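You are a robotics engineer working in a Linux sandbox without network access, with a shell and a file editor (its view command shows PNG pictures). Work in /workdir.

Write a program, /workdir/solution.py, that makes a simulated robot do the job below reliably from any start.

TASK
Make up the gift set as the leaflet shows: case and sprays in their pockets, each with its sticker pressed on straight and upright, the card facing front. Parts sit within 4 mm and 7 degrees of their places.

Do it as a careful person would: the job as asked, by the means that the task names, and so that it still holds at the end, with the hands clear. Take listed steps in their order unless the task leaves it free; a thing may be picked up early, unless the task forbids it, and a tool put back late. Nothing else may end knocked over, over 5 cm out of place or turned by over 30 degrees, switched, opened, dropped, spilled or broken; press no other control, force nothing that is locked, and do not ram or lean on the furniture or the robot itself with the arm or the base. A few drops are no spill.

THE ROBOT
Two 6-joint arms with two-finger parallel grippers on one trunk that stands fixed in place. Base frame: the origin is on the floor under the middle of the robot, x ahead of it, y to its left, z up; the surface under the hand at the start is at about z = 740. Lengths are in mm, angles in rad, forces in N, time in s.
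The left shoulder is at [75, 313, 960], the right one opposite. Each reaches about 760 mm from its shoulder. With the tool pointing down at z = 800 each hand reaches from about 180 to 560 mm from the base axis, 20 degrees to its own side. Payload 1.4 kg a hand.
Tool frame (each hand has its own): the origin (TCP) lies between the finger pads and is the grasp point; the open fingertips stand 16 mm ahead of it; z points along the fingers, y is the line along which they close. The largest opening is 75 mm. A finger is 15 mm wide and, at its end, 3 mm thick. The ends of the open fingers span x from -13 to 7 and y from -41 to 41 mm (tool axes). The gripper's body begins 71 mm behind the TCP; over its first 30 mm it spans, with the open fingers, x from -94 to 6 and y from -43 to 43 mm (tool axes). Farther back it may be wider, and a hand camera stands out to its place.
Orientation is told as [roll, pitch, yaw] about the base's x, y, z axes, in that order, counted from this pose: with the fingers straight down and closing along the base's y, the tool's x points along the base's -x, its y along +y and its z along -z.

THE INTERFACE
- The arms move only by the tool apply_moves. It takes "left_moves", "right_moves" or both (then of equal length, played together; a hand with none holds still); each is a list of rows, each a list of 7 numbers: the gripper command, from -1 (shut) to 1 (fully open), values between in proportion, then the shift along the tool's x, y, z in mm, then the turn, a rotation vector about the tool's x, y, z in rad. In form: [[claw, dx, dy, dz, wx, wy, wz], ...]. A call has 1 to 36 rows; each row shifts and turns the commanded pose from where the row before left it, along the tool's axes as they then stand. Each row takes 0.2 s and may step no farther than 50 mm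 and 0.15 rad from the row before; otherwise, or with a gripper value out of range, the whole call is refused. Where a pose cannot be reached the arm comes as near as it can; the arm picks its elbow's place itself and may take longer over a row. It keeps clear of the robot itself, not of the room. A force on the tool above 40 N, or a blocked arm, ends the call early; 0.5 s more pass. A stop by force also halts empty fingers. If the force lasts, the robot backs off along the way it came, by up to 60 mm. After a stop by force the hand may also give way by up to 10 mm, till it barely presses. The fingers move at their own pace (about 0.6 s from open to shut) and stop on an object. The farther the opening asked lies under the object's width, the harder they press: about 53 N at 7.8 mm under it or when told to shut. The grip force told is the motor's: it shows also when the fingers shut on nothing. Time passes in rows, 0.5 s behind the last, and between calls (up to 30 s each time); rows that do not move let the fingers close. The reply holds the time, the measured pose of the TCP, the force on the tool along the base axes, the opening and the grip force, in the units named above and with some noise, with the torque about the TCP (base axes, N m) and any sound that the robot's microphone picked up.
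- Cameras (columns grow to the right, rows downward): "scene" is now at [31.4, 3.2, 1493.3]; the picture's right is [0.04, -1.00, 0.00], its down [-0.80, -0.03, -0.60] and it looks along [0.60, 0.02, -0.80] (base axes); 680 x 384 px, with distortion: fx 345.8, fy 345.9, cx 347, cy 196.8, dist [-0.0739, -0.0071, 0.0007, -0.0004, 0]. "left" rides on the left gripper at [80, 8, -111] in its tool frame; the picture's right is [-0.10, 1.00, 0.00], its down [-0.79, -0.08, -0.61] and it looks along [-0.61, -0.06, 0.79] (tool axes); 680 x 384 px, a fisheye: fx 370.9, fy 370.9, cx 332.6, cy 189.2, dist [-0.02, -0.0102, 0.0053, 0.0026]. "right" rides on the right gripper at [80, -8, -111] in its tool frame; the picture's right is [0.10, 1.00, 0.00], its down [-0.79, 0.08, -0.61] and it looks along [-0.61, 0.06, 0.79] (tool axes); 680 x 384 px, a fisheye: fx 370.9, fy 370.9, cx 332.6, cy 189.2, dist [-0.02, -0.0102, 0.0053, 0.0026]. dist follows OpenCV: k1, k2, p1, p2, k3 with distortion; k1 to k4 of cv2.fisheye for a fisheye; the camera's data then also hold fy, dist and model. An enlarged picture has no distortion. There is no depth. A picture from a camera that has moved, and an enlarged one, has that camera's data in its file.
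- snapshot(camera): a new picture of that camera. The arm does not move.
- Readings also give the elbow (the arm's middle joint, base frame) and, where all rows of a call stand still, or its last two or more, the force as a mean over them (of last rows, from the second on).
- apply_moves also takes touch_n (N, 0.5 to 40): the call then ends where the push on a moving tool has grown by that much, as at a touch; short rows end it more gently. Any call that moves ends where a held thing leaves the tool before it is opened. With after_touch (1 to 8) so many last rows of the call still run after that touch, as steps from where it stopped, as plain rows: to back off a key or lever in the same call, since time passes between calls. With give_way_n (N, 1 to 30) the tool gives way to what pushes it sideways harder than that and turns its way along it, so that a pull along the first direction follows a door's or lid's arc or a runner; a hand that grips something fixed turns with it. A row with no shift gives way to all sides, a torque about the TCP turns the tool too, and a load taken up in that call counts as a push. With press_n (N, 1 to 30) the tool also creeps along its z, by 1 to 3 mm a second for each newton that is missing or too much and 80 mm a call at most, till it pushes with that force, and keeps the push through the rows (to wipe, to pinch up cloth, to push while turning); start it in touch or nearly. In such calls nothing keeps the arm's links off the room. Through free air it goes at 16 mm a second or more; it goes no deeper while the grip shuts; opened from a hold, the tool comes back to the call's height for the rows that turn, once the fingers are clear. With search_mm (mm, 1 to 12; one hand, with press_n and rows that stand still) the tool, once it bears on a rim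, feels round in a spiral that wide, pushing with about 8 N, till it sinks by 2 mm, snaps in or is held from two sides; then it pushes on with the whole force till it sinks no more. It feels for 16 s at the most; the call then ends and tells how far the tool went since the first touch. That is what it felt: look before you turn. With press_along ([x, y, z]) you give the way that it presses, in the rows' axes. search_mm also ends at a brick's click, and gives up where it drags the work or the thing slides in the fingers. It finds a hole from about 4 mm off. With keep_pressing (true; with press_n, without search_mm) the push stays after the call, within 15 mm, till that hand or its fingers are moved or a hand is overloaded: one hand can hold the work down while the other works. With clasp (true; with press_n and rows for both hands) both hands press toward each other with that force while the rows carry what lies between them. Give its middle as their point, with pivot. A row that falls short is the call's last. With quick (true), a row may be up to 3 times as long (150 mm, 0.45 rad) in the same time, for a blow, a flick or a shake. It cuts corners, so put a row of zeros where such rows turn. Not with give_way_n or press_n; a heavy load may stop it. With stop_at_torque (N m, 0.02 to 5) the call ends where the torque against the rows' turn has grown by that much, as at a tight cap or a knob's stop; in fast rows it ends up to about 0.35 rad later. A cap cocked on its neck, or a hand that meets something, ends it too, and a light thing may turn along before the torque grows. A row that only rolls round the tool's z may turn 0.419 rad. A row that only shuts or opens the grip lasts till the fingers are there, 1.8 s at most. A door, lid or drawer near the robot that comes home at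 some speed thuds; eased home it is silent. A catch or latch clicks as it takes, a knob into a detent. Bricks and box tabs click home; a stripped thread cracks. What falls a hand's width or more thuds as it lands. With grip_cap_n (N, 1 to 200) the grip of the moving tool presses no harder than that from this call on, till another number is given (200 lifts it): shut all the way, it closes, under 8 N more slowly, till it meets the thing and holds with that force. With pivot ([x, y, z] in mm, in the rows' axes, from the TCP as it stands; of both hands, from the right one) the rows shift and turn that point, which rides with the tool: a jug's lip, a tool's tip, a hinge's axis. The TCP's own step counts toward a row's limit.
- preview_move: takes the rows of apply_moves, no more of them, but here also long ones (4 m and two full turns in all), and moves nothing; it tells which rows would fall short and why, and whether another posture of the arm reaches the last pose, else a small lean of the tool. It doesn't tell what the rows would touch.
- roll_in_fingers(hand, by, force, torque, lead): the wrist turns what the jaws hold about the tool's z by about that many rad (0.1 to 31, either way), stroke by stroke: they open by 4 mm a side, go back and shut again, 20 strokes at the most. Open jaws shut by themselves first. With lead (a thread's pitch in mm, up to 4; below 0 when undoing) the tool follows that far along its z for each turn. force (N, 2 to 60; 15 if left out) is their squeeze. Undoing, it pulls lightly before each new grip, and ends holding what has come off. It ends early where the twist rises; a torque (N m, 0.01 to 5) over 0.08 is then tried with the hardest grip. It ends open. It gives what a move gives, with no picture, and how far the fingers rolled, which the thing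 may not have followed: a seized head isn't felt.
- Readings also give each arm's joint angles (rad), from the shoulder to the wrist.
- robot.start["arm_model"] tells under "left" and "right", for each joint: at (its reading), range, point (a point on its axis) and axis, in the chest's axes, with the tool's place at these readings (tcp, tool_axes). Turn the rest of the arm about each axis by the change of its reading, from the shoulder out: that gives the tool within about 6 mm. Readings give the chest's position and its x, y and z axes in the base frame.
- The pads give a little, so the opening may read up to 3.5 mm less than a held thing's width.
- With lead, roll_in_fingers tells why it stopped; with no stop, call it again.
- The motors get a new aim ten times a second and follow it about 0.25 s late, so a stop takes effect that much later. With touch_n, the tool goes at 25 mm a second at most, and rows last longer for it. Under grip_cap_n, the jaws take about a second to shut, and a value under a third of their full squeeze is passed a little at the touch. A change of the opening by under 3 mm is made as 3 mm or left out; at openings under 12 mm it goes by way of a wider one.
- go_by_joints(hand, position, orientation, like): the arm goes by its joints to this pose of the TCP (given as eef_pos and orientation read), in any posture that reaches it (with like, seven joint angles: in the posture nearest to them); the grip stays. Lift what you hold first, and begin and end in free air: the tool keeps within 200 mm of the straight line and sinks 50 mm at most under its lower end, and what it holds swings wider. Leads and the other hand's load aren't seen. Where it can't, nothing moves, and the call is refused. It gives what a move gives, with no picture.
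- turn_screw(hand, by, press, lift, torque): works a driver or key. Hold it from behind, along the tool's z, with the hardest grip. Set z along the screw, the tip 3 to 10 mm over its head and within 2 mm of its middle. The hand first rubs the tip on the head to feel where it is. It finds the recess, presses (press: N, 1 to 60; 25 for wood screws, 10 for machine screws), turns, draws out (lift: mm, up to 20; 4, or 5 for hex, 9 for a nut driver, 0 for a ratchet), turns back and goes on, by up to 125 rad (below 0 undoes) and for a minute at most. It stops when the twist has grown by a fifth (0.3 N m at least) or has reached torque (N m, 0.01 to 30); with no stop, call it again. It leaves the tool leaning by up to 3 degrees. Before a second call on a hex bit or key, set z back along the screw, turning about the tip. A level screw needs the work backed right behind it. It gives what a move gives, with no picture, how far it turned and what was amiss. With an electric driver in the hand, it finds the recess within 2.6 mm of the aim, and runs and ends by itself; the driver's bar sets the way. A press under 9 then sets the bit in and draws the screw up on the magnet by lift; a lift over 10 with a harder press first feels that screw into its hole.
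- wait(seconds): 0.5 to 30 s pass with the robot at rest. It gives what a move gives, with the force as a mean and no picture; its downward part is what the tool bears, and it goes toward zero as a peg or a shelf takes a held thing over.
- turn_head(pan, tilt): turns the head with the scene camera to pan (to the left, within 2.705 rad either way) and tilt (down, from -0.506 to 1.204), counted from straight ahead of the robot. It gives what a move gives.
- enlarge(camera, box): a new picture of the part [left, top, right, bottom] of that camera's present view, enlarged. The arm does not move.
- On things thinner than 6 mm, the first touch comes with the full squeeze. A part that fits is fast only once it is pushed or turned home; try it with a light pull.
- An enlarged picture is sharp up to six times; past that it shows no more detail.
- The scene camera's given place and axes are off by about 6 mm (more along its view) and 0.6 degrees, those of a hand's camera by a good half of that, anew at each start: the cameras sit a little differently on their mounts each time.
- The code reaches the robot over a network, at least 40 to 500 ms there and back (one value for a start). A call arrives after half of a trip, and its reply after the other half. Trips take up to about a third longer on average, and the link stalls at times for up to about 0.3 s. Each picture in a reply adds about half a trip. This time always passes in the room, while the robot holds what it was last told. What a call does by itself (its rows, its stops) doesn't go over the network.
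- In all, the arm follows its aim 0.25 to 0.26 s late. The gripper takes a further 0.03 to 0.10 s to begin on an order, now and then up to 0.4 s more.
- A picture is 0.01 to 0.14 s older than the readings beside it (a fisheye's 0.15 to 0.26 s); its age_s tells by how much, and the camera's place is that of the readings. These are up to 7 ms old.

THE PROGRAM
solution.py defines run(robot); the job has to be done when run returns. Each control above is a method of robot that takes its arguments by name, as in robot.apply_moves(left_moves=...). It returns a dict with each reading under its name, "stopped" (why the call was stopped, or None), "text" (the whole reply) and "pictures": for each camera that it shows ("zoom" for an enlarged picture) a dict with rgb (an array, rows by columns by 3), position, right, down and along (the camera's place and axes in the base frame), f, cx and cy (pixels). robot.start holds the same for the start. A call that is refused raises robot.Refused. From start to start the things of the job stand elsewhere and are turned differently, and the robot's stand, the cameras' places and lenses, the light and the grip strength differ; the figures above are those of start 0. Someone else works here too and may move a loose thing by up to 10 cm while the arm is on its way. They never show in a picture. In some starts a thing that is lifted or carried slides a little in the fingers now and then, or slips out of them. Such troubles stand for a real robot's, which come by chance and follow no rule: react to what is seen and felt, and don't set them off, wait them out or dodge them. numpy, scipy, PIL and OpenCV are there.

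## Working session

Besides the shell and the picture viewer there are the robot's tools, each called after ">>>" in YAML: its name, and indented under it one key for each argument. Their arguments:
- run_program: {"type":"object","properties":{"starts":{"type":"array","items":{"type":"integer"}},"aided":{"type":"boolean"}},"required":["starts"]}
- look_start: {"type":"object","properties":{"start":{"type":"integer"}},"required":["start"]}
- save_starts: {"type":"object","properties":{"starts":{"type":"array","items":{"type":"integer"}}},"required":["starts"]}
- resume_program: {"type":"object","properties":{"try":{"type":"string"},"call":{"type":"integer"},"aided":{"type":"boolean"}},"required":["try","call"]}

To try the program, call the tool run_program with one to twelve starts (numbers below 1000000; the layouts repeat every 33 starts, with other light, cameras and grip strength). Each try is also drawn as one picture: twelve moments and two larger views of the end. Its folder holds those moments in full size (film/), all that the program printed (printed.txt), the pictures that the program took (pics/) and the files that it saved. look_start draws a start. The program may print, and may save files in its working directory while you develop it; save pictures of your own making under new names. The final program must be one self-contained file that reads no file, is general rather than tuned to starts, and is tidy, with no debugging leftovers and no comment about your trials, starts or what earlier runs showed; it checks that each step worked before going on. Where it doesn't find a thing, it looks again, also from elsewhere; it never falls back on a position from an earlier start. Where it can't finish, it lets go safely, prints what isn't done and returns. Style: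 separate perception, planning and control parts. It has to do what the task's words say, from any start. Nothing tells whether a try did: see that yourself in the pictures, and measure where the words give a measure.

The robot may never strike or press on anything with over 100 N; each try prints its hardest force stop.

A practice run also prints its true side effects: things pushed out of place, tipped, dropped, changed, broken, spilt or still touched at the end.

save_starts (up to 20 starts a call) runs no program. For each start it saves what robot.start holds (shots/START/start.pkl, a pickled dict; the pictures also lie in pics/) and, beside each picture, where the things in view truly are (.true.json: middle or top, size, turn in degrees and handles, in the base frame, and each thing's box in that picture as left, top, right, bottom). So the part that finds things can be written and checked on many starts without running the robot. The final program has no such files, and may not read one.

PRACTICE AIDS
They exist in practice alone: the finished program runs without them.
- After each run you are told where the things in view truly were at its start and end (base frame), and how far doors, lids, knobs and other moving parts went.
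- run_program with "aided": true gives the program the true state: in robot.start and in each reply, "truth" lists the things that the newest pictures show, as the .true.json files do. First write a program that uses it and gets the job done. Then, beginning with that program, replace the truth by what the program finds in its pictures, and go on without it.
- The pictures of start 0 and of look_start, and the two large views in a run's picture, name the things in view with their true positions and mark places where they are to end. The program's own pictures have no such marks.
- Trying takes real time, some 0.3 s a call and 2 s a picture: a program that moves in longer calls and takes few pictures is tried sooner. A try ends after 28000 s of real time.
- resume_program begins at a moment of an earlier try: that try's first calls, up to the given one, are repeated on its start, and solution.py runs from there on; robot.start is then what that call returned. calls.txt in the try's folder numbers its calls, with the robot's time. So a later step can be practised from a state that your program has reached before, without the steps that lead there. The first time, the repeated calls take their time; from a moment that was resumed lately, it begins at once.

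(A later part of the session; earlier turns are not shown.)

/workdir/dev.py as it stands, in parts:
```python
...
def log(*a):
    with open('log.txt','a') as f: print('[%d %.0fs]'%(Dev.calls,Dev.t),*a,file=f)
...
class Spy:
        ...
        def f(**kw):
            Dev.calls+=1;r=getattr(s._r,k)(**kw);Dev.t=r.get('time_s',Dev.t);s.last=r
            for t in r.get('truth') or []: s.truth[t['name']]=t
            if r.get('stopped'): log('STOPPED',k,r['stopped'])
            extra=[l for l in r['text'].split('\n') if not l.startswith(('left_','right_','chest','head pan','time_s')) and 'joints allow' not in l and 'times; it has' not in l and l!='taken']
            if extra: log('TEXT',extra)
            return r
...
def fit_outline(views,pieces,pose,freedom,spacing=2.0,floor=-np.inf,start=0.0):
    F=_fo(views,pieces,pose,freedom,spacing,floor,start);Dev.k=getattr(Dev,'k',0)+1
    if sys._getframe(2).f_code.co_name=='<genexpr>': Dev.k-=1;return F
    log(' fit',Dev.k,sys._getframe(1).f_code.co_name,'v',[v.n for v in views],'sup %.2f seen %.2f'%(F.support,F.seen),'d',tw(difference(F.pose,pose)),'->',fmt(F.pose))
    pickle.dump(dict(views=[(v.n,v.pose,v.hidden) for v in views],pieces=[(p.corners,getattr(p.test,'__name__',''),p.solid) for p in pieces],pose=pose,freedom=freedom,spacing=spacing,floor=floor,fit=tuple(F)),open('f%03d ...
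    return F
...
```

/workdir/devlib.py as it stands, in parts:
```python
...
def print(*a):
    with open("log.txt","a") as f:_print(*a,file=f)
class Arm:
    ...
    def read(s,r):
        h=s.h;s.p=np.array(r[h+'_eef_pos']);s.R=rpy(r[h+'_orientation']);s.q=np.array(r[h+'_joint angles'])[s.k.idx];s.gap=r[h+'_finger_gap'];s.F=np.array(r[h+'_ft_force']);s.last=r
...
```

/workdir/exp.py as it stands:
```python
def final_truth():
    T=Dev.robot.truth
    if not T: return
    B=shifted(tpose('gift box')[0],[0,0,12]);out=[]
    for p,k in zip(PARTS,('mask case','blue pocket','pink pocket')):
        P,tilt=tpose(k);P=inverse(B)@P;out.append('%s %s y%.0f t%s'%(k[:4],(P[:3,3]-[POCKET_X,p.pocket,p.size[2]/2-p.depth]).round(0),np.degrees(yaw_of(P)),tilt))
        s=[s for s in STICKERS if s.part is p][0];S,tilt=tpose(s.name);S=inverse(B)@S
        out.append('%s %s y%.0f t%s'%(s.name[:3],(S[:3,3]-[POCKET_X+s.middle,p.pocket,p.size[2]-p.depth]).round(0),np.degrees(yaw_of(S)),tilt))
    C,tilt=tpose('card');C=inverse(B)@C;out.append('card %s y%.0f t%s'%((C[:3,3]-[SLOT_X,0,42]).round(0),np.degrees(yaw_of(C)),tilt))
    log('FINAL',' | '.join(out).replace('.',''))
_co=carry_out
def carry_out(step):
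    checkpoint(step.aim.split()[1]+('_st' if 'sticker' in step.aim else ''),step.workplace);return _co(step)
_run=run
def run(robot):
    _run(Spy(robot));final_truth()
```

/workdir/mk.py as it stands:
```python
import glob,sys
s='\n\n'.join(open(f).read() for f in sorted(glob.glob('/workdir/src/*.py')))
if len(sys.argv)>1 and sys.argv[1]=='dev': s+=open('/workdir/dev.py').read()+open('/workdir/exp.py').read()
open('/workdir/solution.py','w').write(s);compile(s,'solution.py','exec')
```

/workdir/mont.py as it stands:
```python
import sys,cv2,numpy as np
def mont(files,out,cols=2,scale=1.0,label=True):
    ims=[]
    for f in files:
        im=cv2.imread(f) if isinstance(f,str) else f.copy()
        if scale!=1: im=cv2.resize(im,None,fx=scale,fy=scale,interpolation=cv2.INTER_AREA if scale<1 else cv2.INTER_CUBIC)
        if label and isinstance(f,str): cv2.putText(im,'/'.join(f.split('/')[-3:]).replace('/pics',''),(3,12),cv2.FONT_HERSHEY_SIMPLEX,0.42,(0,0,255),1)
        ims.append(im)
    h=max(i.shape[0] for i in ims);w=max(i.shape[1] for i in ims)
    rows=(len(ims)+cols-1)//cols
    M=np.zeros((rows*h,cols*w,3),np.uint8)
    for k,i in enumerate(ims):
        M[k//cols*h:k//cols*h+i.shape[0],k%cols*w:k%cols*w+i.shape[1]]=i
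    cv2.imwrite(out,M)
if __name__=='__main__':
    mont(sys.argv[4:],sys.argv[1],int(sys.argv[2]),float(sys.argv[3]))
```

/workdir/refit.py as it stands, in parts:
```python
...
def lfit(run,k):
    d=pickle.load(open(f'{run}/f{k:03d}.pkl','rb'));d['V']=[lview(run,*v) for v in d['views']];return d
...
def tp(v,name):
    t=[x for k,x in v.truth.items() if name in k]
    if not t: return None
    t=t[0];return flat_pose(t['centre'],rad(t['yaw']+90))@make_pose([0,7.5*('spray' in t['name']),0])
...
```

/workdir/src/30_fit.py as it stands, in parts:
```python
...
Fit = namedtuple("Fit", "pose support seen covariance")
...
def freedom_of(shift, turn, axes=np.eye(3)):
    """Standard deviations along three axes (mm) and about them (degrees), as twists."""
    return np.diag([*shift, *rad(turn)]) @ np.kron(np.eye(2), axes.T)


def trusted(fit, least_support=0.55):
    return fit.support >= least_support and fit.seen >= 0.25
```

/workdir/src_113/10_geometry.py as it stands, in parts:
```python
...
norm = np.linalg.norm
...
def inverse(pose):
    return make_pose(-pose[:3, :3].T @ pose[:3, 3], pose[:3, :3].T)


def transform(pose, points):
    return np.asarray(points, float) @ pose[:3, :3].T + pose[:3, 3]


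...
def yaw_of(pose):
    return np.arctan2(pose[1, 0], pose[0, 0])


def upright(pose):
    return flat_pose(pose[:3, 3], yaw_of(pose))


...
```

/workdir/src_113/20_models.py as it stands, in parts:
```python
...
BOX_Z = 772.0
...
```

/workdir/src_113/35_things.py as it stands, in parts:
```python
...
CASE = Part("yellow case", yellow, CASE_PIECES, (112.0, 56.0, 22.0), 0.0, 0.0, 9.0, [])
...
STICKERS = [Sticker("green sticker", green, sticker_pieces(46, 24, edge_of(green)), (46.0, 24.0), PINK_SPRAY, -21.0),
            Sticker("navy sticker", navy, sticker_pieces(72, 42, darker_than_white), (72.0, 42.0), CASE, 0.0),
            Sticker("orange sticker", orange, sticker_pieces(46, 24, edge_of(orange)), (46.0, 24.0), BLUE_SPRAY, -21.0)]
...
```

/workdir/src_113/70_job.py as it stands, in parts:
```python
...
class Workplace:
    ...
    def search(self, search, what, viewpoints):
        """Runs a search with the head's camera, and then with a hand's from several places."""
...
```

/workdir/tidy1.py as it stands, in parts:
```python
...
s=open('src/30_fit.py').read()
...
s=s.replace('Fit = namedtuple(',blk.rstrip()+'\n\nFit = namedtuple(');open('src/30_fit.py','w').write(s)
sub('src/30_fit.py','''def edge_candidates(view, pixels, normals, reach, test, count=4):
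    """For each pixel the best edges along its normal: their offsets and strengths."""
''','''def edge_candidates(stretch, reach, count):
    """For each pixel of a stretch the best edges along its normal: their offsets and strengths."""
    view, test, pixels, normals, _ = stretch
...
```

```bash
cd /workdir; grep -E "TROUBLE|LAID|CHECKPOINT|line_up|release|   fit TRUE" runs/116_start21472/log.txt | cut -c1-230 | head -70; python3 - <<'E'
import re
L=open('runs/114_start21472/calls.txt').read().split('\n')
print(''.join({'apply_moves':'m','enlarge':'e','go_by_joints':'J'}.get(l.split()[-1],'?') for l in L if l.strip()))
E
```

```text
[41 58s] CHECKPOINT yellow call 41
[78 111s] CHECKPOINT blue call 78
[115 166s] CHECKPOINT pink call 115
[153 222s] CHECKPOINT green_st call 153
[179 273s]    fit TRUE [-27.  83.  57.] yaw 0 tilt 21 | believed [-26.8  83.1  56.5] rpy[-0.6 20.   0.6] part TRUE [-13.   81.5   5. ] yaw 0 tilt 0  goal [-33.3  82.   21.9] rpy[0.  0.  0.2]
[179 273s] > StickerStep line_up
[182 276s]    fit TRUE [-33.  80.  42.] yaw 0 tilt 21 | believed [-32.7  80.5  41.3] rpy[-0.  20.   0.2] part TRUE [-13.   81.5   5. ] yaw 0 tilt 0  goal [-33.3  82.   21.9] rpy[0.  0.  0.2]
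[187 281s]    fit TRUE [-32.  82.  35.] yaw 0 tilt 21 | believed [-31.9  82.6  34.4] rpy[ 0.1 20.3  0.1] part TRUE [-13.   81.5   5. ] yaw 0 tilt 0  goal [-33.3  82.   21.9] rpy[0.  0.  0.2]
[194 288s]    fit TRUE [-33.  82.  27.] yaw 0 tilt 9 | believed [-32.9  82.3  25.1] rpy[-0.2  8.7  0.2] part TRUE [-12.   81.5   5. ] yaw 0 tilt 0  goal [-33.3  82.   21.9] rpy[0.  0.  0.2]
[200 294s]    fit TRUE [-33.  82.  27.] yaw 0 tilt 7 | believed [-32.4  81.8  24.6] rpy[-0.3  7.8  0.8] part TRUE [-11.   80.5   5. ] yaw 0 tilt 0  goal [-32.1  80.9  21.9] rpy[0.  0.  0.6]
[206 299s]    fit TRUE [-32.  82.  27.] yaw 1 tilt 4 | believed [-32.1  81.7  24. ] rpy[-0.3  5.8  1.4] part TRUE [-11.   81.5   5. ] yaw 0 tilt 0  goal [-31.6  80.3  21.9] rpy[0.  0.  1.1]
[212 304s]    fit TRUE [-32.  82.  27.] yaw 1 tilt 7 | believed [-31.5  81.6  24.6] rpy[0.1 7.1 1.8] part TRUE [-10.   81.5   5. ] yaw 0 tilt 1  goal [-31.   80.1  21.9] rpy[0.  0.  1.6]
[212 304s] TROUBLE the green sticker does not come to its place
[213 308s] > StickerStep line_up
[216 309s]    fit TRUE [-30.  79.  38.] yaw 2 tilt 22 | believed [-29.7  78.4  37.4] rpy[-0.5 20.4  2.5] part TRUE [-13.   81.5   5. ] yaw 0 tilt 0  goal [-31.5  79.9  21.9] rpy[0.  0.  2.2]
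[222 315s]    fit TRUE [-31.  80.  36.] yaw 1 tilt 21 | believed [-30.5  79.5  34.8] rpy[-0.1 19.3  2.1] part TRUE [-13.   81.5   5. ] yaw 0 tilt 0  goal [-31.5  79.9  21.9] rpy[0.  0.  2.2]
[229 323s]    fit TRUE [-31.  81.  29.] yaw 1 tilt 20 | believed [-30.   80.9  25.5] rpy[-0.2 16.5  2. ] part TRUE [-11.   82.5   5. ] yaw 0 tilt 1  goal [-31.5  79.9  21.9] rpy[0.  0.  2.2]
[233 326s]    fit TRUE [-33.  81.  29.] yaw 1 tilt 18 | believed [-32.2  80.7  25.4] rpy[-0.  15.2  1.8] part TRUE [-13.   82.5   5. ] yaw 0 tilt 1  goal [-32.3  80.6  21.9] rpy[0.  0.  1.8]
[233 326s] > StickerStep release
[267 413s]    LAID green sticker off [-0.5 -1.3  0. ] [ 0.  -0.   1.6]deg TRUE off [ 0.  -1.5  0. ] yaw 2 tilt 0
[267 413s] CHECKPOINT navy_st call 267
[288 453s]    fit TRUE [-8.  3. 51.] yaw 0 tilt 24 | believed [-8.4  2.5 51.4] rpy[-0.8 23.   0.4] part TRUE [-12.   1.   2.] yaw 0 tilt 0  goal [-12.    0.4  13. ] rpy[0.  0.  0.2]
[288 453s] > StickerStep line_up
[291 456s]    fit TRUE [-10.   1.  37.] yaw 0 tilt 22 | believed [-9.8  1.  37.1] rpy[-0.4 20.4  0.2] part TRUE [-12.   1.   2.] yaw 0 tilt 0  goal [-12.    0.4  13. ] rpy[0.  0.  0.2]
[298 463s]    fit TRUE [-10.   1.  28.] yaw 0 tilt 21 | believed [-10.    1.1  28.2] rpy[ 0.4 19.9  0.4] part TRUE [-12.   1.   2.] yaw 0 tilt 0  goal [-12.    0.4  13. ] rpy[0.  0.  0.2]
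[304 469s]    fit TRUE [-11.  -1.  20.] yaw 0 tilt 12 | believed [-11.   -0.8  17.8] rpy[-0.2  8.7 -0.2] part TRUE [-11.   1.   2.] yaw 0 tilt 0  goal [-12.    0.4  13. ] rpy[0.  0.  0.2]
[307 471s]    fit TRUE [-11.   0.  21.] yaw 0 tilt 17 | believed [-10.7  -0.1  19.6] rpy[-0.2 11.4 -0.1] part TRUE [-11.   1.   2.] yaw 0 tilt 0  goal [-11.3   0.4  13. ] rpy[0.  0.  0.1]
[307 471s] > StickerStep release
[356 630s]    LAID navy sticker off [-1.  -0.9  0. ] [ 0.  -0.  -0.6]deg TRUE off [-1. -1.  0.] yaw -1 tilt 0
[356 630s] CHECKPOINT orange_st call 356
[377 664s]    fit TRUE [-30. -79.  60.] yaw 1 tilt 20 | believed [-30.  -79.   59.7] rpy[-0.1 21.1  0.5] part TRUE [-13.  -81.5   5. ] yaw 0 tilt 0  goal [-33.2 -81.9  22. ] rpy[0. 0. 0.]
[377 664s] > StickerStep line_up
[380 667s]    fit TRUE [-35. -84.  40.] yaw 0 tilt 20 | believed [-34.2 -83.9  40.1] rpy[-1.  20.2  0.2] part TRUE [-13.  -81.5   5. ] yaw 0 tilt 0  goal [-33.2 -81.9  22. ] rpy[0. 0. 0.]
[387 675s]    fit TRUE [-32. -83.  33.] yaw 0 tilt 20 | believed [-31.7 -82.8  31.6] rpy[-0.3 19.6  0.2] part TRUE [-13.  -81.5   5. ] yaw 0 tilt 0  goal [-33.2 -81.9  22. ] rpy[0. 0. 0.]
[392 680s]    fit TRUE [-33. -82.  27.] yaw 0 tilt 12 | believed [-32.5 -81.9  24.7] rpy[-0.7  9.8  0.1] part TRUE [-12.  -82.5   5. ] yaw 0 tilt 0  goal [-33.2 -81.9  22. ] rpy[0. 0. 0.]
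[392 680s] > StickerStep release
[425 768s]    LAID orange sticker off [-1.4  0.2  0. ] [-0.  -0.  -0.5]deg TRUE off [-1.   0.5  0. ] yaw 0 tilt 0
[425 768s] CHECKPOINT card call 425
[521 923s]    LAID green sticker off [-0.4 -1.3  0. ] [ 0.  -0.   1.6]deg TRUE off [ 0.  -1.5  0. ] yaw 2 tilt 0
[523 923s]    LAID navy sticker off [-1.  -1.1  0. ] [ 0.  -0.  -0.6]deg TRUE off [-1. -1.  0.] yaw -1 tilt 0
[525 923s]    LAID orange sticker off [-1.3  0.2  0. ] [-0.  -0.  -0.5]deg TRUE off [-1.   0.5  0. ] yaw 0 tilt 0
JmeJme???eeeeeeeeeeeeeeeememememJmemememJmmeemmememmmmmemeeemeemmmmmmmmmmmeeeemmeemmememmmemmeeemeemmmmmmmmeeeemmeemmememmmemeemeeemmmmmmmmeeeemJmJeeeemmemememmmmmmmemmeeemeemmeemmeemmmmmmmJmemmmmmmmmmmmmmmmmmJeeeeeeemmemememmmmemmeeemeemmmmmeemmmmmeemmmmeemmmmmmmmmmJmemmmmmmmmmmmmmmmmmmmmmmmmmmmmmmmmmmJeeeeeeemmemememmmmmmemmeeemeemeemmmeemmmeemmmmeemmmmeemmmmmmmmmmJmeemmmmmmmmmmmmmmmmmJeeeeeemmeemmememmmmmemmmmmemmmmmmmmmemmemmmmemmmmmmmeeemmmeemeemeemmmmmmmeemmJemJeeeeeeeeeee
```

```bash
cd /workdir; cat > t60.py <<'E'
from refit import *
from multiprocessing import Pool
VAR={'chain':None,'anch':((1,1.5,0),(0,0,1)),'anch2':((2,2,0),(0,0,1)),'anch3':((2,1.5,0),(0,0,.5)),'anch4':((3,2,0),(0,0,.5)),'chain.3':'c','none':0}
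def one(f):
    run=f[:-8];out=[];st=None
    for l in open(f):
        m=re.search(r'CHECKPOINT (\w+)_st',l)
        if m: st=[s for s in STICKERS if m[1] in s.name][0]
        if st is None: continue
        key=st.part.name.split()[0]+(' mask' if st.part is CASE else ' pocket')
        m=re.search(r' fit (\d+) (confirm_seated|refit_seated) ',l)
        if not m: continue
        try: d=lfit(run,int(m[1]))
        except Exception: return out
        T=tp(d['V'][0],key)
        if T is None: return out
        if m[2]=='confirm_seated': A=Fit(*d['fit']).pose;T0=T;C=A;n=0;continue
        spot=lambda P:transform(upright(P),[st.middle,0,0])[:2]
        row={};n+=1
        for k,v in VAR.items():
            if v is None: P=Fit(*d['fit']).pose if trusted(Fit(*d['fit'])) else d['pose']
            elif v==0: P=A
            elif v=='c':
                F=fit_outline(d['V'],st.part.pieces,C,freedom_of((1,1.5,0),(0,0,.3)),floor=BOX_Z+1);C=P=F.pose if trusted(F) else C
            else:
                F=fit_outline(d['V'],st.part.pieces,A,freedom_of(*v),floor=BOX_Z+1);P=F.pose if trusted(F) else A
            row[k]=np.r_[spot(P)-spot(A)-(spot(T)-spot(T0)),np.degrees(yaw_of(inverse(A)@P)-yaw_of(inverse(T0)@T))]
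        out.append((run[5:],st.name,n,row))
    return out
if __name__=='__main__':
    F=[f for f in sorted(glob.glob('runs/1*/log.txt')) if 'refit_seated' in open(f).read()]
    with Pool(2) as p: O=sum(p.map(one,F),[])
    print(len(F),len(O))
    for name,S in (('all',O),('late',[o for o in O if o[2]>=4]),('case',[o for o in O if 'navy' in o[1]]),('spray',[o for o in O if 'navy' not in o[1]])):
        print(name,len(S))
        for k in VAR:
            E=np.array([o[3][k] for o in S]);e=norm(E[:,:2],axis=1);print('  %-8s'%k,'rms',np.sqrt((E**2).mean(0)).round(2).tolist(),'95/99/max',np.percentile(e,[95,99,100]).round(2).tolist(),'yaw max',np.abs(E[:,2]).max().round(1))
E
OMP_NUM_THREADS=1 timeout 570 python3 t60.py
```

```text
45 253
all 253
  chain    rms [0.83, 0.57, 0.54] 95/99/max [1.92, 3.39, 4.11] yaw max 2.0
  anch     rms [0.88, 0.57, 0.54] 95/99/max [2.09, 3.41, 4.12] yaw max 2.2
  anch2    rms [0.88, 0.56, 0.53] 95/99/max [2.15, 3.45, 4.21] yaw max 1.9
  anch3    rms [0.87, 0.55, 0.5] 95/99/max [2.06, 3.45, 4.21] yaw max 2.0
  anch4    rms [0.88, 0.55, 0.49] 95/99/max [2.06, 3.49, 4.22] yaw max 1.9
  chain.3  rms [0.83, 0.55, 0.46] 95/99/max [2.04, 3.4, 4.13] yaw max 1.8
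  none     rms [1.22, 0.89, 0.38] 95/99/max [3.16, 3.3, 3.61] yaw max 2.0
late 31
  chain    rms [1.59, 0.74, 0.75] 95/99/max [3.9, 4.09, 4.11] yaw max 2.0
  anch     rms [1.62, 0.72, 0.77] 95/99/max [3.91, 4.1, 4.12] yaw max 2.2
  anch2    rms [1.64, 0.71, 0.74] 95/99/max [4.03, 4.21, 4.21] yaw max 1.9
  anch3    rms [1.64, 0.67, 0.68] 95/99/max [4.01, 4.2, 4.21] yaw max 2.0
  anch4    rms [1.64, 0.66, 0.65] 95/99/max [4.05, 4.2, 4.22] yaw max 1.9
  chain.3  rms [1.58, 0.73, 0.74] 95/99/max [3.9, 4.1, 4.13] yaw max 1.8
  none     rms [1.67, 1.23, 0.4] 95/99/max [3.16, 3.16, 3.16] yaw max 1.0
case 91
  chain    rms [1.03, 0.43, 0.27] 95/99/max [2.75, 4.06, 4.11] yaw max 1.0
  anch     rms [1.05, 0.43, 0.27] 95/99/max [2.89, 4.06, 4.12] yaw max 1.0
  anch2    rms [1.04, 0.43, 0.27] 95/99/max [2.73, 4.2, 4.21] yaw max 1.0
  anch3    rms [1.05, 0.43, 0.27] 95/99/max [2.73, 4.17, 4.21] yaw max 1.0
  anch4    rms [1.05, 0.43, 0.27] 95/99/max [2.75, 4.18, 4.22] yaw max 1.0
  chain.3  rms [1.04, 0.43, 0.27] 95/99/max [2.91, 4.06, 4.13] yaw max 1.0
  none     rms [0.96, 0.98, 0.33] 95/99/max [2.83, 3.61, 3.61] yaw max 1.0
spray 162
  chain    rms [0.7, 0.64, 0.64] 95/99/max [1.73, 2.54, 3.06] yaw max 2.0
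  anch     rms [0.77, 0.64, 0.64] 95/99/max [2.0, 2.56, 3.09] yaw max 2.2
  anch2    rms [0.77, 0.63, 0.63] 95/99/max [2.03, 2.7, 3.08] yaw max 1.9
  anch3    rms [0.74, 0.61, 0.59] 95/99/max [1.99, 2.49, 3.07] yaw max 2.0
  anch4    rms [0.76, 0.6, 0.58] 95/99/max [2.0, 2.71, 3.08] yaw max 1.9
  chain.3  rms [0.68, 0.61, 0.54] 95/99/max [1.74, 2.53, 3.06] yaw max 1.8
  none     rms [1.34, 0.83, 0.41] 95/99/max [3.16, 3.18, 3.42] yaw max 2.0
```

```bash
cd /workdir; python3 mk.py; python3 lint.py solution.py; cp -r src src_117; cp solution.py final_117.py; grep -c "Dev\." solution.py
```

```text
attrs stored never read {'__doc__'}
top unused {'run'}
undefined? merit {'pose', 'freedom'}
undefined? cost {'least_leeway', 'scene', 'grasp', 'arm'}
undefined? seam {'view', 'self'}
undefined? wire_share {'circles', 'place', 'view'}
long lines []
trailing ws []
3+ blanks []
no 2 blanks []
2472 lines
0
```

>>> run_program:
  starts: [21782,21783,21784,21786,21788,21791,21793,21799,21801,21806,21808,21811]

```text
start 21782: the program ran to its end; ended at 848 s after 512 calls; force stops 0; side effects: none; picture: runs/117_start21782/film.png
truly, at the start (base frame, mm): yellow mask case middle [490.0, 242.0, 759.0], turned -88.0 degrees; pink pocket spray middle [517.0, 426.0, 765.0], turned -17.0 degrees; blue pocket spray middle [496.0, 319.0, 765.0], turned -86.0 degrees; navy sticker middle [556.0, -210.0, 814.0], turned -90.0 degrees; green sticker middle [543.0, -270.0, 814.0], turned -90.0 degrees; orange sticker middle [543.0, -150.0, 814.0], turned -90.0 degrees; yellow greeting card middle [628.0, 340.0, 811.0], turned -90.0 degrees; pen pot middle [-15.0, 680.0, 799.0], turned 180.0 degrees; sticker peel block middle [572.0, -210.0, 781.0],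 turned -90.0 degrees
truly, at the end (base frame, mm): yellow mask case middle [490.0, 55.0, 774.0], turned -90.0 degrees; pink pocket spray middle [489.0, 129.0, 777.0], turned -90.0 degrees; blue pocket spray middle [488.0, -36.0, 777.0], turned -90.0 degrees; navy sticker middle [487.0, 55.0, 785.0], turned -89.0 degrees; green sticker middle [465.0, 135.0, 794.0], turned -89.0 degrees; orange sticker middle [467.0, -29.0, 794.0], turned -90.0 degrees; yellow greeting card middle [561.0, 54.0, 814.0], turned -90.0 degrees; pen pot middle [-15.0, 680.0, 799.0], turned 180.0 degrees; sticker peel block middle [571.0, -210.0, 781.0], turned -90.0 degrees
Gave up on 'the green sticker on the pink spray': the green sticker is not straight on the pink spray.
Not done: the green sticker on the pink spray.

start 21783: the program ran to its end; ended at 742 s after 462 calls; force stops 0; side effects: none; picture: runs/117_start21783/film.png
truly, at the start (base frame, mm): yellow mask case middle [490.0, 192.0, 759.0], turned -88.0 degrees; pink pocket spray middle [499.0, 347.0, 765.0], turned -95.0 degrees; blue pocket spray middle [496.0, 269.0, 765.0], turned -86.0 degrees; navy sticker middle [556.0, -260.0, 814.0], turned -90.0 degrees; green sticker middle [543.0, -320.0, 814.0], turned -90.0 degrees; orange sticker middle [543.0, -200.0, 814.0], turned -90.0 degrees; yellow greeting card middle [627.0, 290.0, 811.0], turned -90.0 degrees; pen pot middle [-15.0, 630.0, 799.0], turned 180.0 degrees; sticker peel block middle [572.0, -260.0, 781.0], turned -90.0 degrees
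truly, at the end (base frame, mm): yellow mask case middle [490.0, 4.0, 774.0], turned -90.0 degrees; pink pocket spray middle [488.0, 79.0, 777.0], turned -90.0 degrees; blue pocket spray middle [489.0, -85.0, 777.0], turned -90.0 degrees; navy sticker middle [490.0, 3.0, 785.0], turned -91.0 degrees; green sticker middle [466.0, 86.0, 794.0], turned -91.0 degrees; orange sticker middle [468.0, -78.0, 794.0], turned -90.0 degrees; yellow greeting card middle [564.0, 5.0, 814.0], turned -90.0 degrees; pen pot middle [-15.0, 630.0, 799.0], turned 180.0 degrees; sticker peel block middle [570.0, -260.0, 781.0], turned -90.0 degrees
The gift set is made up.

start 21784: the program ran to its end; ended at 747 s after 482 calls; force stops 0; side effects: none; picture: runs/117_start21784/film.png
truly, at the start (base frame, mm): yellow mask case middle [490.0, 192.0, 759.0], turned -88.0 degrees; pink pocket spray middle [499.0, 347.0, 765.0], turned -95.0 degrees; blue pocket spray middle [496.0, 269.0, 765.0], turned -86.0 degrees; navy sticker middle [556.0, -260.0, 814.0], turned -90.0 degrees; green sticker middle [543.0, -320.0, 814.0], turned -90.0 degrees; orange sticker middle [543.0, -200.0, 814.0], turned -90.0 degrees; yellow greeting card middle [628.0, 290.0, 811.0], turned -90.0 degrees; pen pot middle [-15.0, 630.0, 799.0], turned 180.0 degrees; sticker peel block middle [572.0, -260.0, 781.0], turned -90.0 degrees
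truly, at the end (base frame, mm): yellow mask case middle [489.0, 4.0, 774.0], turned -90.0 degrees; pink pocket spray middle [488.0, 80.0, 777.0], turned -90.0 degrees; blue pocket spray middle [488.0, -85.0, 777.0], turned -90.0 degrees; navy sticker middle [488.0, 3.0, 785.0], turned -91.0 degrees; green sticker middle [466.0, 88.0, 794.0], turned -90.0 degrees; orange sticker middle [468.0, -77.0, 794.0], turned -90.0 degrees; yellow greeting card middle [564.0, 6.0, 814.0], turned -90.0 degrees; pen pot middle [-15.0, 630.0, 799.0], turned 180.0 degrees; sticker peel block middle [571.0, -260.0, 781.0], turned -90.0 degrees
The gift set is made up.

start 21786: the program ran to its end; ended at 749 s after 438 calls; force stops 0; side effects: none; picture: runs/117_start21786/film.png
truly, at the start (base frame, mm): yellow mask case middle [490.0, 142.0, 759.0], turned -88.0 degrees; pink pocket spray middle [499.0, 297.0, 765.0], turned -95.0 degrees; blue pocket spray middle [496.0, 219.0, 765.0], turned -86.0 degrees; navy sticker middle [556.0, -310.0, 814.0], turned -90.0 degrees; green sticker middle [543.0, -370.0, 814.0], turned -90.0 degrees; orange sticker middle [543.0, -250.0, 814.0], turned -90.0 degrees; yellow greeting card middle [628.0, 240.0, 811.0], turned -90.0 degrees; pen pot middle [-15.0, 580.0, 799.0], turned 180.0 degrees; sticker peel block middle [572.0, -310.0, 781.0], turned -90.0 degrees; marker pen middle [-70.0, 710.0, 759.0], turned -172.0 degrees
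truly, at the end (base frame, mm): yellow mask case middle [488.0, -47.0, 774.0], turned -90.0 degrees; pink pocket spray middle [490.0, 29.0, 777.0], turned -90.0 degrees; blue pocket spray middle [489.0, -136.0, 777.0], turned -90.0 degrees; navy sticker middle [487.0, -47.0, 785.0], turned -90.0 degrees; green sticker middle [468.0, 36.0, 794.0], turned -91.0 degrees; orange sticker middle [468.0, -128.0, 794.0], turned -90.0 degrees; yellow greeting card middle [562.0, -46.0, 814.0], turned -90.0 degrees; pen pot middle [-15.0, 580.0, 799.0], turned 180.0 degrees; sticker peel block middle [572.0, -310.0, 781.0], turned -90.0 degrees
The gift set is made up.

start 21788: the program ran to its end; ended at 890 s after 492 calls; force stops 0; side effects: none; picture: runs/117_start21788/film.png
truly, at the start (base frame, mm): yellow mask case middle [490.0, 192.0, 759.0], turned -88.0 degrees; pink pocket spray middle [499.0, 347.0, 765.0], turned -95.0 degrees; blue pocket spray middle [496.0, 269.0, 765.0], turned -86.0 degrees; navy sticker middle [556.0, -260.0, 814.0], turned -90.0 degrees; green sticker middle [543.0, -320.0, 814.0], turned -90.0 degrees; orange sticker middle [543.0, -200.0, 814.0], turned -90.0 degrees; yellow greeting card middle [627.0, 290.0, 811.0], turned -90.0 degrees; pen pot middle [-15.0, 630.0, 799.0], turned 180.0 degrees; sticker peel block middle [572.0, -260.0, 781.0], turned -90.0 degrees
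truly, at the end (base frame, mm): yellow mask case middle [490.0, 5.0, 774.0], turned -90.0 degrees; pink pocket spray middle [488.0, 80.0, 777.0], turned -90.0 degrees; blue pocket spray middle [488.0, -86.0, 777.0], turned -90.0 degrees; navy sticker middle [489.0, 5.0, 785.0], turned -91.0 degrees; green sticker middle [466.0, 87.0, 794.0], turned -89.0 degrees; orange sticker middle [468.0, -77.0, 794.0], turned -90.0 degrees; yellow greeting card middle [564.0, 5.0, 814.0], turned -90.0 degrees; pen pot middle [-15.0, 630.0, 799.0], turned 180.0 degrees; sticker peel block middle [571.0, -260.0, 781.0], turned -90.0 degrees
The gift set is made up.

start 21791: the program ran to its end; ended at 736 s after 443 calls; force stops 0; side effects: none; picture: runs/117_start21791/film.png
truly, at the start (base frame, mm): yellow mask case middle [490.0, 192.0, 759.0], turned -88.0 degrees; pink pocket spray middle [499.0, 347.0, 765.0], turned -95.0 degrees; blue pocket spray middle [496.0, 269.0, 765.0], turned -86.0 degrees; navy sticker middle [556.0, -260.0, 814.0], turned -90.0 degrees; green sticker middle [543.0, -320.0, 814.0], turned -90.0 degrees; orange sticker middle [543.0, -200.0, 814.0], turned -90.0 degrees; yellow greeting card middle [628.0, 290.0, 811.0], turned -90.0 degrees; pen pot middle [-15.0, 630.0, 799.0], turned 180.0 degrees; sticker peel block middle [572.0, -260.0, 781.0], turned -90.0 degrees
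truly, at the end (base frame, mm): yellow mask case middle [490.0, 6.0, 774.0], turned -90.0 degrees; pink pocket spray middle [489.0, 80.0, 777.0], turned -90.0 degrees; blue pocket spray middle [490.0, -84.0, 777.0], turned -90.0 degrees; navy sticker middle [490.0, 7.0, 785.0], turned -90.0 degrees; green sticker middle [467.0, 87.0, 794.0], turned -89.0 degrees; orange sticker middle [469.0, -77.0, 794.0], turned -90.0 degrees; yellow greeting card middle [565.0, 6.0, 814.0], turned -90.0 degrees; pen pot middle [-15.0, 630.0, 799.0], turned 180.0 degrees; sticker peel block middle [571.0, -260.0, 781.0], turned -90.0 degrees
The gift set is made up.

start 21793: the program ran to its end; ended at 724 s after 452 calls; force stops 0; side effects: none; picture: runs/117_start21793/film.png
truly, at the start (base frame, mm): yellow mask case middle [490.0, 192.0, 759.0], turned -88.0 degrees; pink pocket spray middle [499.0, 347.0, 765.0], turned -95.0 degrees; blue pocket spray middle [496.0, 269.0, 765.0], turned -86.0 degrees; navy sticker middle [556.0, -260.0, 814.0], turned -90.0 degrees; green sticker middle [543.0, -320.0, 814.0], turned -90.0 degrees; orange sticker middle [543.0, -200.0, 814.0], turned -90.0 degrees; yellow greeting card middle [628.0, 290.0, 811.0], turned -90.0 degrees; pen pot middle [-15.0, 630.0, 799.0], turned 180.0 degrees; sticker peel block middle [572.0, -260.0, 781.0], turned -90.0 degrees
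truly, at the end (base frame, mm): yellow mask case middle [490.0, 5.0, 774.0], turned -90.0 degrees; pink pocket spray middle [490.0, 80.0, 777.0], turned -90.0 degrees; blue pocket spray middle [489.0, -85.0, 777.0], turned -90.0 degrees; navy sticker middle [489.0, 4.0, 785.0], turned -90.0 degrees; green sticker middle [469.0, 87.0, 794.0], turned -89.0 degrees; orange sticker middle [468.0, -78.0, 794.0], turned -90.0 degrees; yellow greeting card middle [563.0, 4.0, 814.0], turned -90.0 degrees; pen pot middle [-15.0, 630.0, 799.0], turned 180.0 degrees; sticker peel block middle [571.0, -260.0, 781.0], turned -90.0 degrees
The gift set is made up.

start 21799: the program ran to its end; ended at 824 s after 450 calls; force stops 0; side effects: none; picture: runs/117_start21799/film.png
truly, at the start (base frame, mm): yellow mask case middle [490.0, 242.0, 759.0], turned -88.0 degrees; pink pocket spray middle [506.0, 426.0, 765.0], turned 33.0 degrees; blue pocket spray middle [496.0, 319.0, 765.0], turned -86.0 degrees; navy sticker middle [556.0, -210.0, 814.0], turned -90.0 degrees; green sticker middle [543.0, -270.0, 814.0], turned -90.0 degrees; orange sticker middle [543.0, -150.0, 814.0], turned -90.0 degrees; yellow greeting card middle [628.0, 340.0, 811.0], turned -90.0 degrees; pen pot middle [-15.0, 680.0, 799.0], turned 180.0 degrees; sticker peel block middle [572.0, -210.0, 781.0], turned -90.0 degrees
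truly, at the end (base frame, mm): yellow mask case middle [489.0, 55.0, 774.0], turned -90.0 degrees; pink pocket spray middle [488.0, 129.0, 777.0], turned -90.0 degrees; blue pocket spray middle [488.0, -36.0, 777.0], turned -90.0 degrees; navy sticker middle [489.0, 56.0, 785.0], turned -90.0 degrees; green sticker middle [467.0, 137.0, 794.0], turned -89.0 degrees; orange sticker middle [467.0, -28.0, 794.0], turned -90.0 degrees; yellow greeting card middle [564.0, 54.0, 814.0], turned -90.0 degrees; pen pot middle [-15.0, 680.0, 799.0], turned 180.0 degrees; sticker peel block middle [570.0, -209.0, 781.0], turned -90.0 degrees
The gift set is made up.

start 21801: the program ran to its end; ended at 719 s after 461 calls; force stops 0; side effects: none; picture: runs/117_start21801/film.png
truly, at the start (base frame, mm): yellow mask case middle [490.0, 242.0, 759.0], turned -88.0 degrees; pink pocket spray middle [500.0, 397.0, 765.0], turned -95.0 degrees; blue pocket spray middle [496.0, 319.0, 765.0], turned -86.0 degrees; navy sticker middle [556.0, -210.0, 814.0], turned -90.0 degrees; green sticker middle [543.0, -270.0, 814.0], turned -90.0 degrees; orange sticker middle [543.0, -150.0, 814.0], turned -90.0 degrees; yellow greeting card middle [628.0, 340.0, 811.0], turned -90.0 degrees; pen pot middle [-15.0, 680.0, 799.0], turned 180.0 degrees; sticker peel block middle [572.0, -210.0, 781.0], turned -90.0 degrees
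truly, at the end (base frame, mm): yellow mask case middle [489.0, 54.0, 774.0], turned -90.0 degrees; pink pocket spray middle [488.0, 129.0, 777.0], turned -90.0 degrees; blue pocket spray middle [487.0, -36.0, 777.0], turned -90.0 degrees; navy sticker middle [488.0, 54.0, 785.0], turned -90.0 degrees; green sticker middle [466.0, 136.0, 794.0], turned -90.0 degrees; orange sticker middle [467.0, -28.0, 794.0], turned -89.0 degrees; yellow greeting card middle [564.0, 54.0, 814.0], turned -90.0 degrees; pen pot middle [-15.0, 680.0, 799.0], turned 180.0 degrees; sticker peel block middle [571.0, -210.0, 781.0], turned -90.0 degrees
The gift set is made up.

start 21806: the program ran to its end; ended at 830 s after 474 calls; force stops 0; side effects: none; picture: runs/117_start21806/film.png
truly, at the start (base frame, mm): yellow mask case middle [490.0, 142.0, 759.0], turned -88.0 degrees; pink pocket spray middle [499.0, 297.0, 765.0], turned -95.0 degrees; blue pocket spray middle [496.0, 219.0, 765.0], turned -86.0 degrees; navy sticker middle [556.0, -310.0, 814.0], turned -90.0 degrees; green sticker middle [543.0, -370.0, 814.0], turned -90.0 degrees; orange sticker middle [543.0, -250.0, 814.0], turned -90.0 degrees; yellow greeting card middle [627.0, 240.0, 811.0], turned -90.0 degrees; pen pot middle [-15.0, 580.0, 799.0], turned 180.0 degrees; sticker peel block middle [572.0, -310.0, 781.0], turned -90.0 degrees
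truly, at the end (base frame, mm): yellow mask case middle [488.0, -47.0, 774.0], turned -90.0 degrees; pink pocket spray middle [490.0, 30.0, 777.0], turned -90.0 degrees; blue pocket spray middle [489.0, -135.0, 777.0], turned -90.0 degrees; navy sticker middle [487.0, -47.0, 785.0], turned -91.0 degrees; green sticker middle [468.0, 38.0, 794.0], turned -90.0 degrees; orange sticker middle [467.0, -128.0, 794.0], turned -90.0 degrees; yellow greeting card middle [562.0, -46.0, 814.0], turned -90.0 degrees; pen pot middle [-15.0, 580.0, 799.0], turned 180.0 degrees; sticker peel block middle [571.0, -310.0, 781.0], turned -90.0 degrees
The gift set is made up.

start 21808: the program ran to its end; ended at 853 s after 547 calls; force stops 0; side effects: none; picture: runs/117_start21808/film.png
truly, at the start (base frame, mm): yellow mask case middle [507.0, 286.0, 759.0], turned 95.0 degrees; pink pocket spray middle [493.0, 476.0, 765.0], turned 52.0 degrees; blue pocket spray middle [496.0, 369.0, 765.0], turned -86.0 degrees; navy sticker middle [556.0, -160.0, 814.0], turned -90.0 degrees; green sticker middle [543.0, -220.0, 814.0], turned -90.0 degrees; orange sticker middle [543.0, -100.0, 814.0], turned -90.0 degrees; yellow greeting card middle [628.0, 390.0, 811.0], turned -90.0 degrees; gift box middle [500.0, 105.0, 760.0], turned -90.0 degrees; gift set board middle [545.0, 105.0, 753.0], turned -90.0 degrees; sticker peel block middle [572.0, -160.0, 781.0], turned -90.0 degrees
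truly, at the end (base frame, mm): yellow mask case middle [490.0, 104.0, 774.0], turned -90.0 degrees; pink pocket spray middle [489.0, 179.0, 777.0], turned -90.0 degrees; blue pocket spray middle [490.0, 14.0, 777.0], turned -90.0 degrees; navy sticker middle [489.0, 106.0, 785.0], turned -90.0 degrees; green sticker middle [468.0, 187.0, 794.0], turned -90.0 degrees; orange sticker middle [468.0, 22.0, 794.0], turned -89.0 degrees; yellow greeting card middle [562.0, 105.0, 814.0], turned -90.0 degrees; gift box middle [501.0, 104.0, 760.0], turned -90.0 degrees
The gift set is made up.

start 21811: the program ran to its end; ended at 913 s after 489 calls; force stops 0; side effects: none; picture: runs/117_start21811/film.png
truly, at the start (base frame, mm): yellow mask case middle [490.0, 142.0, 759.0], turned -88.0 degrees; pink pocket spray middle [499.0, 297.0, 765.0], turned -95.0 degrees; blue pocket spray middle [496.0, 219.0, 765.0], turned -86.0 degrees; navy sticker middle [556.0, -310.0, 814.0], turned -90.0 degrees; green sticker middle [543.0, -370.0, 814.0], turned -90.0 degrees; orange sticker middle [543.0, -250.0, 814.0], turned -90.0 degrees; yellow greeting card middle [628.0, 240.0, 811.0], turned -90.0 degrees; pen pot middle [-15.0, 580.0, 799.0], turned 180.0 degrees; sticker peel block middle [572.0, -310.0, 781.0], turned -90.0 degrees
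truly, at the end (base frame, mm): yellow mask case middle [490.0, -45.0, 774.0], turned -90.0 degrees; pink pocket spray middle [488.0, 28.0, 777.0], turned -90.0 degrees; blue pocket spray middle [489.0, -136.0, 777.0], turned -90.0 degrees; navy sticker middle [490.0, -45.0, 785.0], turned -90.0 degrees; green sticker middle [467.0, 36.0, 794.0], turned -90.0 degrees; orange sticker middle [467.0, -130.0, 794.0], turned -89.0 degrees; yellow greeting card middle [563.0, -46.0, 814.0], turned -90.0 degrees; pen pot middle [-15.0, 580.0, 799.0], turned 180.0 degrees; sticker peel block middle [572.0, -310.0, 781.0], turned -90.0 degrees; marker pen middle [-70.0, 710.0, 759.0], turned -172.0 degrees
The gift set is made up.
```

```bash
cd /workdir; python3 - <<'E'
L=open('runs/117_start21782/calls.txt').read().split('\n')
s=''.join({'apply_moves':'m','enlarge':'e','go_by_joints':'J'}.get(l.split()[-1],'?') for l in L if l.strip())
for i in range(140,330,50): print(i+1,s[i:i+50])
print(L[:3])
E
sh build.sh; cat src/62_plan_sticker.py; sed -n 75,150p src/68_arm.py
```

```text
141 emJmJeeeemmemeememmmmmmemmeeeemeemmeemmmmmeemmmeem
191 mmmeemmmmeemmeemmmmmeemmmmmeemmmmmmmJmeemmmmmmmmmm
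241 mmmmmmmJeeeeeeemmemememmmmemmeeeemeemmmmmeemmmmeem
291 meemmmmmmmJmeemmmmmmmmmmmmmmmmmmmmmmmmmmmmmmmmmmJe
['1 1.1 s go_by_joints', '2 2.5 s apply_moves', '3 2.7 s enlarge']
# ---------------------------------------------------------------------------
# Planning: how to peel a sticker, lay it and press it on
# ---------------------------------------------------------------------------

PINCH_PITCH, LAYING_PITCH, LAID_SLOPE = rad(25), rad(20), rad(11)
BITE = 11.0
PRESSING_FORCE = 9.0


def tip_pose(position, axes):
    """The tool's pose with its fingertips at a position."""
    return make_pose(position, axes) @ make_pose([0, 0, -TIP])


def pinch_pose(position, skew, pitch=PINCH_PITCH):
    """The tool reaching forward and a little down, with one finger above the other, and from the right by a skew."""
    return tip_pose(position, axes_from(rotation(Y * pitch) @ X, -Z) @ rotation(-Y * skew))


def usual_hold(sticker, skew):
    """A pinched sticker's pose in the tool's frame."""
    return inverse(pinch_pose(X * (BITE - sticker.size[0] / 2), skew, 0.0))


def peeling_path(sticker, skew):
    """Tool poses in the sticker's frame that lift it off its liner, from the pinch on."""
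    start, free = X * (BITE - sticker.size[0] / 2), sticker.size[0] - BITE
    return [pinch_pose(start + free * np.array([ahead, 0, up]), skew)
            for ahead, up in [(0, 0), (0.03, 0.12), (0.09, 0.3), (0.2, 0.52), (0.37, 0.8), (0.54, 1.15), (0.54, 1.6)]]


def offered_pose(sticker, height, slope=LAYING_PITCH):
    """A sticker's pose in the frame of its place when it slopes down to its far end, which is at a height."""
    end = X * sticker.size[0] / 2
    return make_pose(end + Z * height, rotation(Y * slope)) @ make_pose(-end)


def laying_pose(sticker, held):
    """The tool's pose in the frame of a sticker's place when the far end rests there and the sticker sags."""
    tool = offered_pose(sticker, 0) @ inverse(held)
    tip = transform(inverse(held), Z * TIP)
    return shifted(tool, transform(offered_pose(sticker, 0, LAID_SLOPE), tip) - transform(tool, Z * TIP))


def plan_skew(arm, sticker, place):
    """The least skew at which the arm lays a sticker on its place without being stretched."""
    return min(rad(np.arange(0, 21, 4)),
               key=lambda skew: skew + strain(arm, [place @ laying_pose(sticker, usual_hold(sticker, skew))]))


def pinning_spot(sticker):
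    """Where to pin a sticker down while its near end is still held."""
    return X * (sticker.size[0] / 2 - 6)


def pressing_spots(sticker):
    """Points all over a sticker, from its far end to its near end."""
    length, width = sticker.size
    lanes = [-3.5, 3.5] if width < 30 else [-14, 0, 14]
    places = np.linspace(length / 2 - 3, 3 - length / 2, int(length * len(lanes) / 7))
    return np.array([[x, lanes[i % len(lanes)], 0] for i, x in enumerate(places)])


def pressing_ways():
    """Lean, yaw and roll (degrees) for the pressing fingers, most upright first, and the room to keep (mm)."""
    turns = [(90, 0), (75, 0), (75, 20), (90, 25), (50, 20), (25, 0)]
    upright_ways = [(lean, yaw, roll, 8) for lean in (0, 10, 20, 27, 34, 41) for yaw, roll in turns]
    return upright_ways + [(45, 90, 35, 5), (48, 90, 38, 5), (52, 97, 45, 5)]


def plan_press(arm, points, obstacles):
    """The most upright way for the shut fingers to press on some points.
    Returns its lean and the tool's pose when they touch the origin."""
    tips = np.vstack([finger_sections(0, side)[0] for side in (-1, 1)])
    body = hand_points(0)[hand_points(0)[:, 2] < -10]
    for lean, yaw, roll, room in pressing_ways():
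        axes = hand_pose(np.zeros(3), -yaw * arm.sign, lean)[:3, :3] @ rotation(Z * rad(roll) * arm.sign)
        corners = tips @ axes.T
        tool = make_pose(-corners[corners[:, 2] < corners[:, 2].min() + 0.5].mean(0), axes)
        poses = [shifted(tool, point) for point in points]
        if strain(arm, poses + [shifted(poses[0], Z * 25)]) < 0.8 and obstacles.clearance(body, poses) > room:
            return lean, tool
    return np.inf, None
                self.partner.note(reply)
                for arm in (self, self.partner):
                    arm.command = arm.read_pose
                    arm.take_hold()
                raise Trouble(f"the {self.side} arm was stopped: {reply['stopped'] or 'it cannot go there'}")

    def play(self, path, extra=0.0):
        """Follows joint angles, each joint's aim leading it by what its friction takes. If the hand ends far off
        without pushing, the robot may have cut its command short, so that is set anew."""
        way, commands = np.zeros(6), []
        for before, joints, more in zip([self.joints, *path], path, np.broadcast_to(extra, np.shape(path))):
            way = np.clip(way + (joints - before) / 0.002, -1, 1)
            aim = joints + way * self.FRICTION + self.DROOP + more
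            commands.append(self.chain.pose(np.clip(aim, self.chain.low, self.chain.high)))
        self.send(commands)
        if not np.any(extra) and norm(difference(self.read_pose, self.chain.pose(path[-1]))[3:]) > rad(2.2):
            self.take_hold()

    def paces(self, start, goal, speed):
        """The shares of the way to a goal, row by row, with a gentle start and end; speed in mm a row."""
        twist = difference(self.chain.pose(goal), self.chain.pose(start))
        length = max(norm(twist[:3]), 120 * norm(twist[3:]), 100 * np.abs(goal - start).max())
        count = 1 + int(1.2 * length / speed)
        shares = np.arange(1, count + 1) / count
        return 0.5 * shares + 0.25 * (1 - np.cos(np.pi * shares))

    def swing(self, pose, speed=25.0):
        """Goes to a pose by the joints, through free air."""
        goal = self.calibration.joints_for(pose, self.joints)
        self.play([self.joints + (goal - self.joints) * share for share in self.paces(self.joints, goal, speed)])

    def straight_path(self, stops, speed):
        """Joint angles, row by row, along straight lines through some poses."""
        path = [self.joints]
        for stop in stops:
            start, begin = path[-1], self.chain.pose(path[-1])
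            goal = self.calibration.joints_for(stop, start)
            twist = difference(self.chain.pose(goal), begin)
            path += [self.chain.follow(displaced(begin, twist * share), start + (goal - start) * share, 6)[0]
                     for share in self.paces(start, goal, speed)]
        return path[1:]

    def move(self, pose, speed=12.0, extra=0.0, by_way_of=()):
        """Goes to a pose in straight lines. Returns by how much each joint fell short."""
        path = self.straight_path([*by_way_of, pose], speed)
        self.play(path, extra)
        return path[-1] - self.joints

    def lead_for(self, force, joints, point):
        """How far the aim of each joint has to lead it for the hand to exert a force at a point."""
        return self.chain.jacobian(joints, point)[:3].T @ force / 1000 / self.STIFFNESS

    def push(self, pose, force, by_way_of=()):
        """Goes to a pose at which the fingertips touch something, and exerts a force (N) on it."""
        path = self.straight_path([*by_way_of, pose], 6.0)
        lead = self.lead_for(force, path[-1], transform(self.chain.pose(path[-1]), Z * TIP))
        shares = [0.0] * len(path) + [0.1, 0.25, 0.5, 0.75, 1.0, 1.0]
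        self.play(path + path[-1:] * 6, np.outer(shares, lead))

    def miss(self, pose, tolerance, degrees=1.0):
        """The distance from a pose as a share of the tolerance (mm along x, y, z, and an angle)."""
        twist = difference(pose, self.pose)
        return max(norm(twist[:3] / tolerance), norm(twist[3:]) / rad(degrees), abs(twist[5]) / rad(0.6 * degrees))

    def settle(self, pose, tolerance, tries=8):
        """Corrects the pose till it is within the tolerance, or the tries are used up."""
        extra = np.zeros(6)
        for _ in range(tries):
            if self.miss(pose, tolerance) <= 1:
                break
            extra = np.clip(extra + 0.3 * self.move(pose, 5.0, extra), -0.015, 0.015)

    def grip(self, opening, force=200.0):
        """Sets the fingers' opening in mm, and the most they may press."""
        self.claw = float(np.clip(2 * opening / FULL_OPENING - 1, -1, 1))
        self.send([self.command] * 3, grip_cap_n=force)
```

>>> run_program:
  starts: [21782]
  aided: true

```text
start 21782: the program ran to its end; ended at 834 s after 492 calls; force stops 0; side effects: none; picture: runs/118_start21782/film.png
truly, at the start (base frame, mm): yellow mask case middle [490.0, 242.0, 759.0], turned -88.0 degrees; pink pocket spray middle [517.0, 426.0, 765.0], turned -17.0 degrees; blue pocket spray middle [496.0, 319.0, 765.0], turned -86.0 degrees; navy sticker middle [556.0, -210.0, 814.0], turned -90.0 degrees; green sticker middle [543.0, -270.0, 814.0], turned -90.0 degrees; orange sticker middle [543.0, -150.0, 814.0], turned -90.0 degrees; yellow greeting card middle [628.0, 340.0, 811.0], turned -90.0 degrees; pen pot middle [-15.0, 680.0, 799.0], turned 180.0 degrees; sticker peel block middle [572.0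, -210.0, 781.0], turned -90.0 degrees
truly, at the end (base frame, mm): yellow mask case middle [488.0, 54.0, 774.0], turned -90.0 degrees; pink pocket spray middle [489.0, 129.0, 777.0], turned -89.0 degrees; blue pocket spray middle [489.0, -36.0, 777.0], turned -90.0 degrees; navy sticker middle [487.0, 54.0, 785.0], turned -90.0 degrees; green sticker middle [468.0, 134.0, 794.0], turned -87.0 degrees; orange sticker middle [468.0, -29.0, 794.0], turned -90.0 degrees; yellow greeting card middle [562.0, 54.0, 814.0], turned -90.0 degrees; pen pot middle [-15.0, 680.0, 799.0], turned 180.0 degrees; sticker peel block middle [571.0, -210.0, 781.0], turned -90.0 degrees
The gift set is made up.
```

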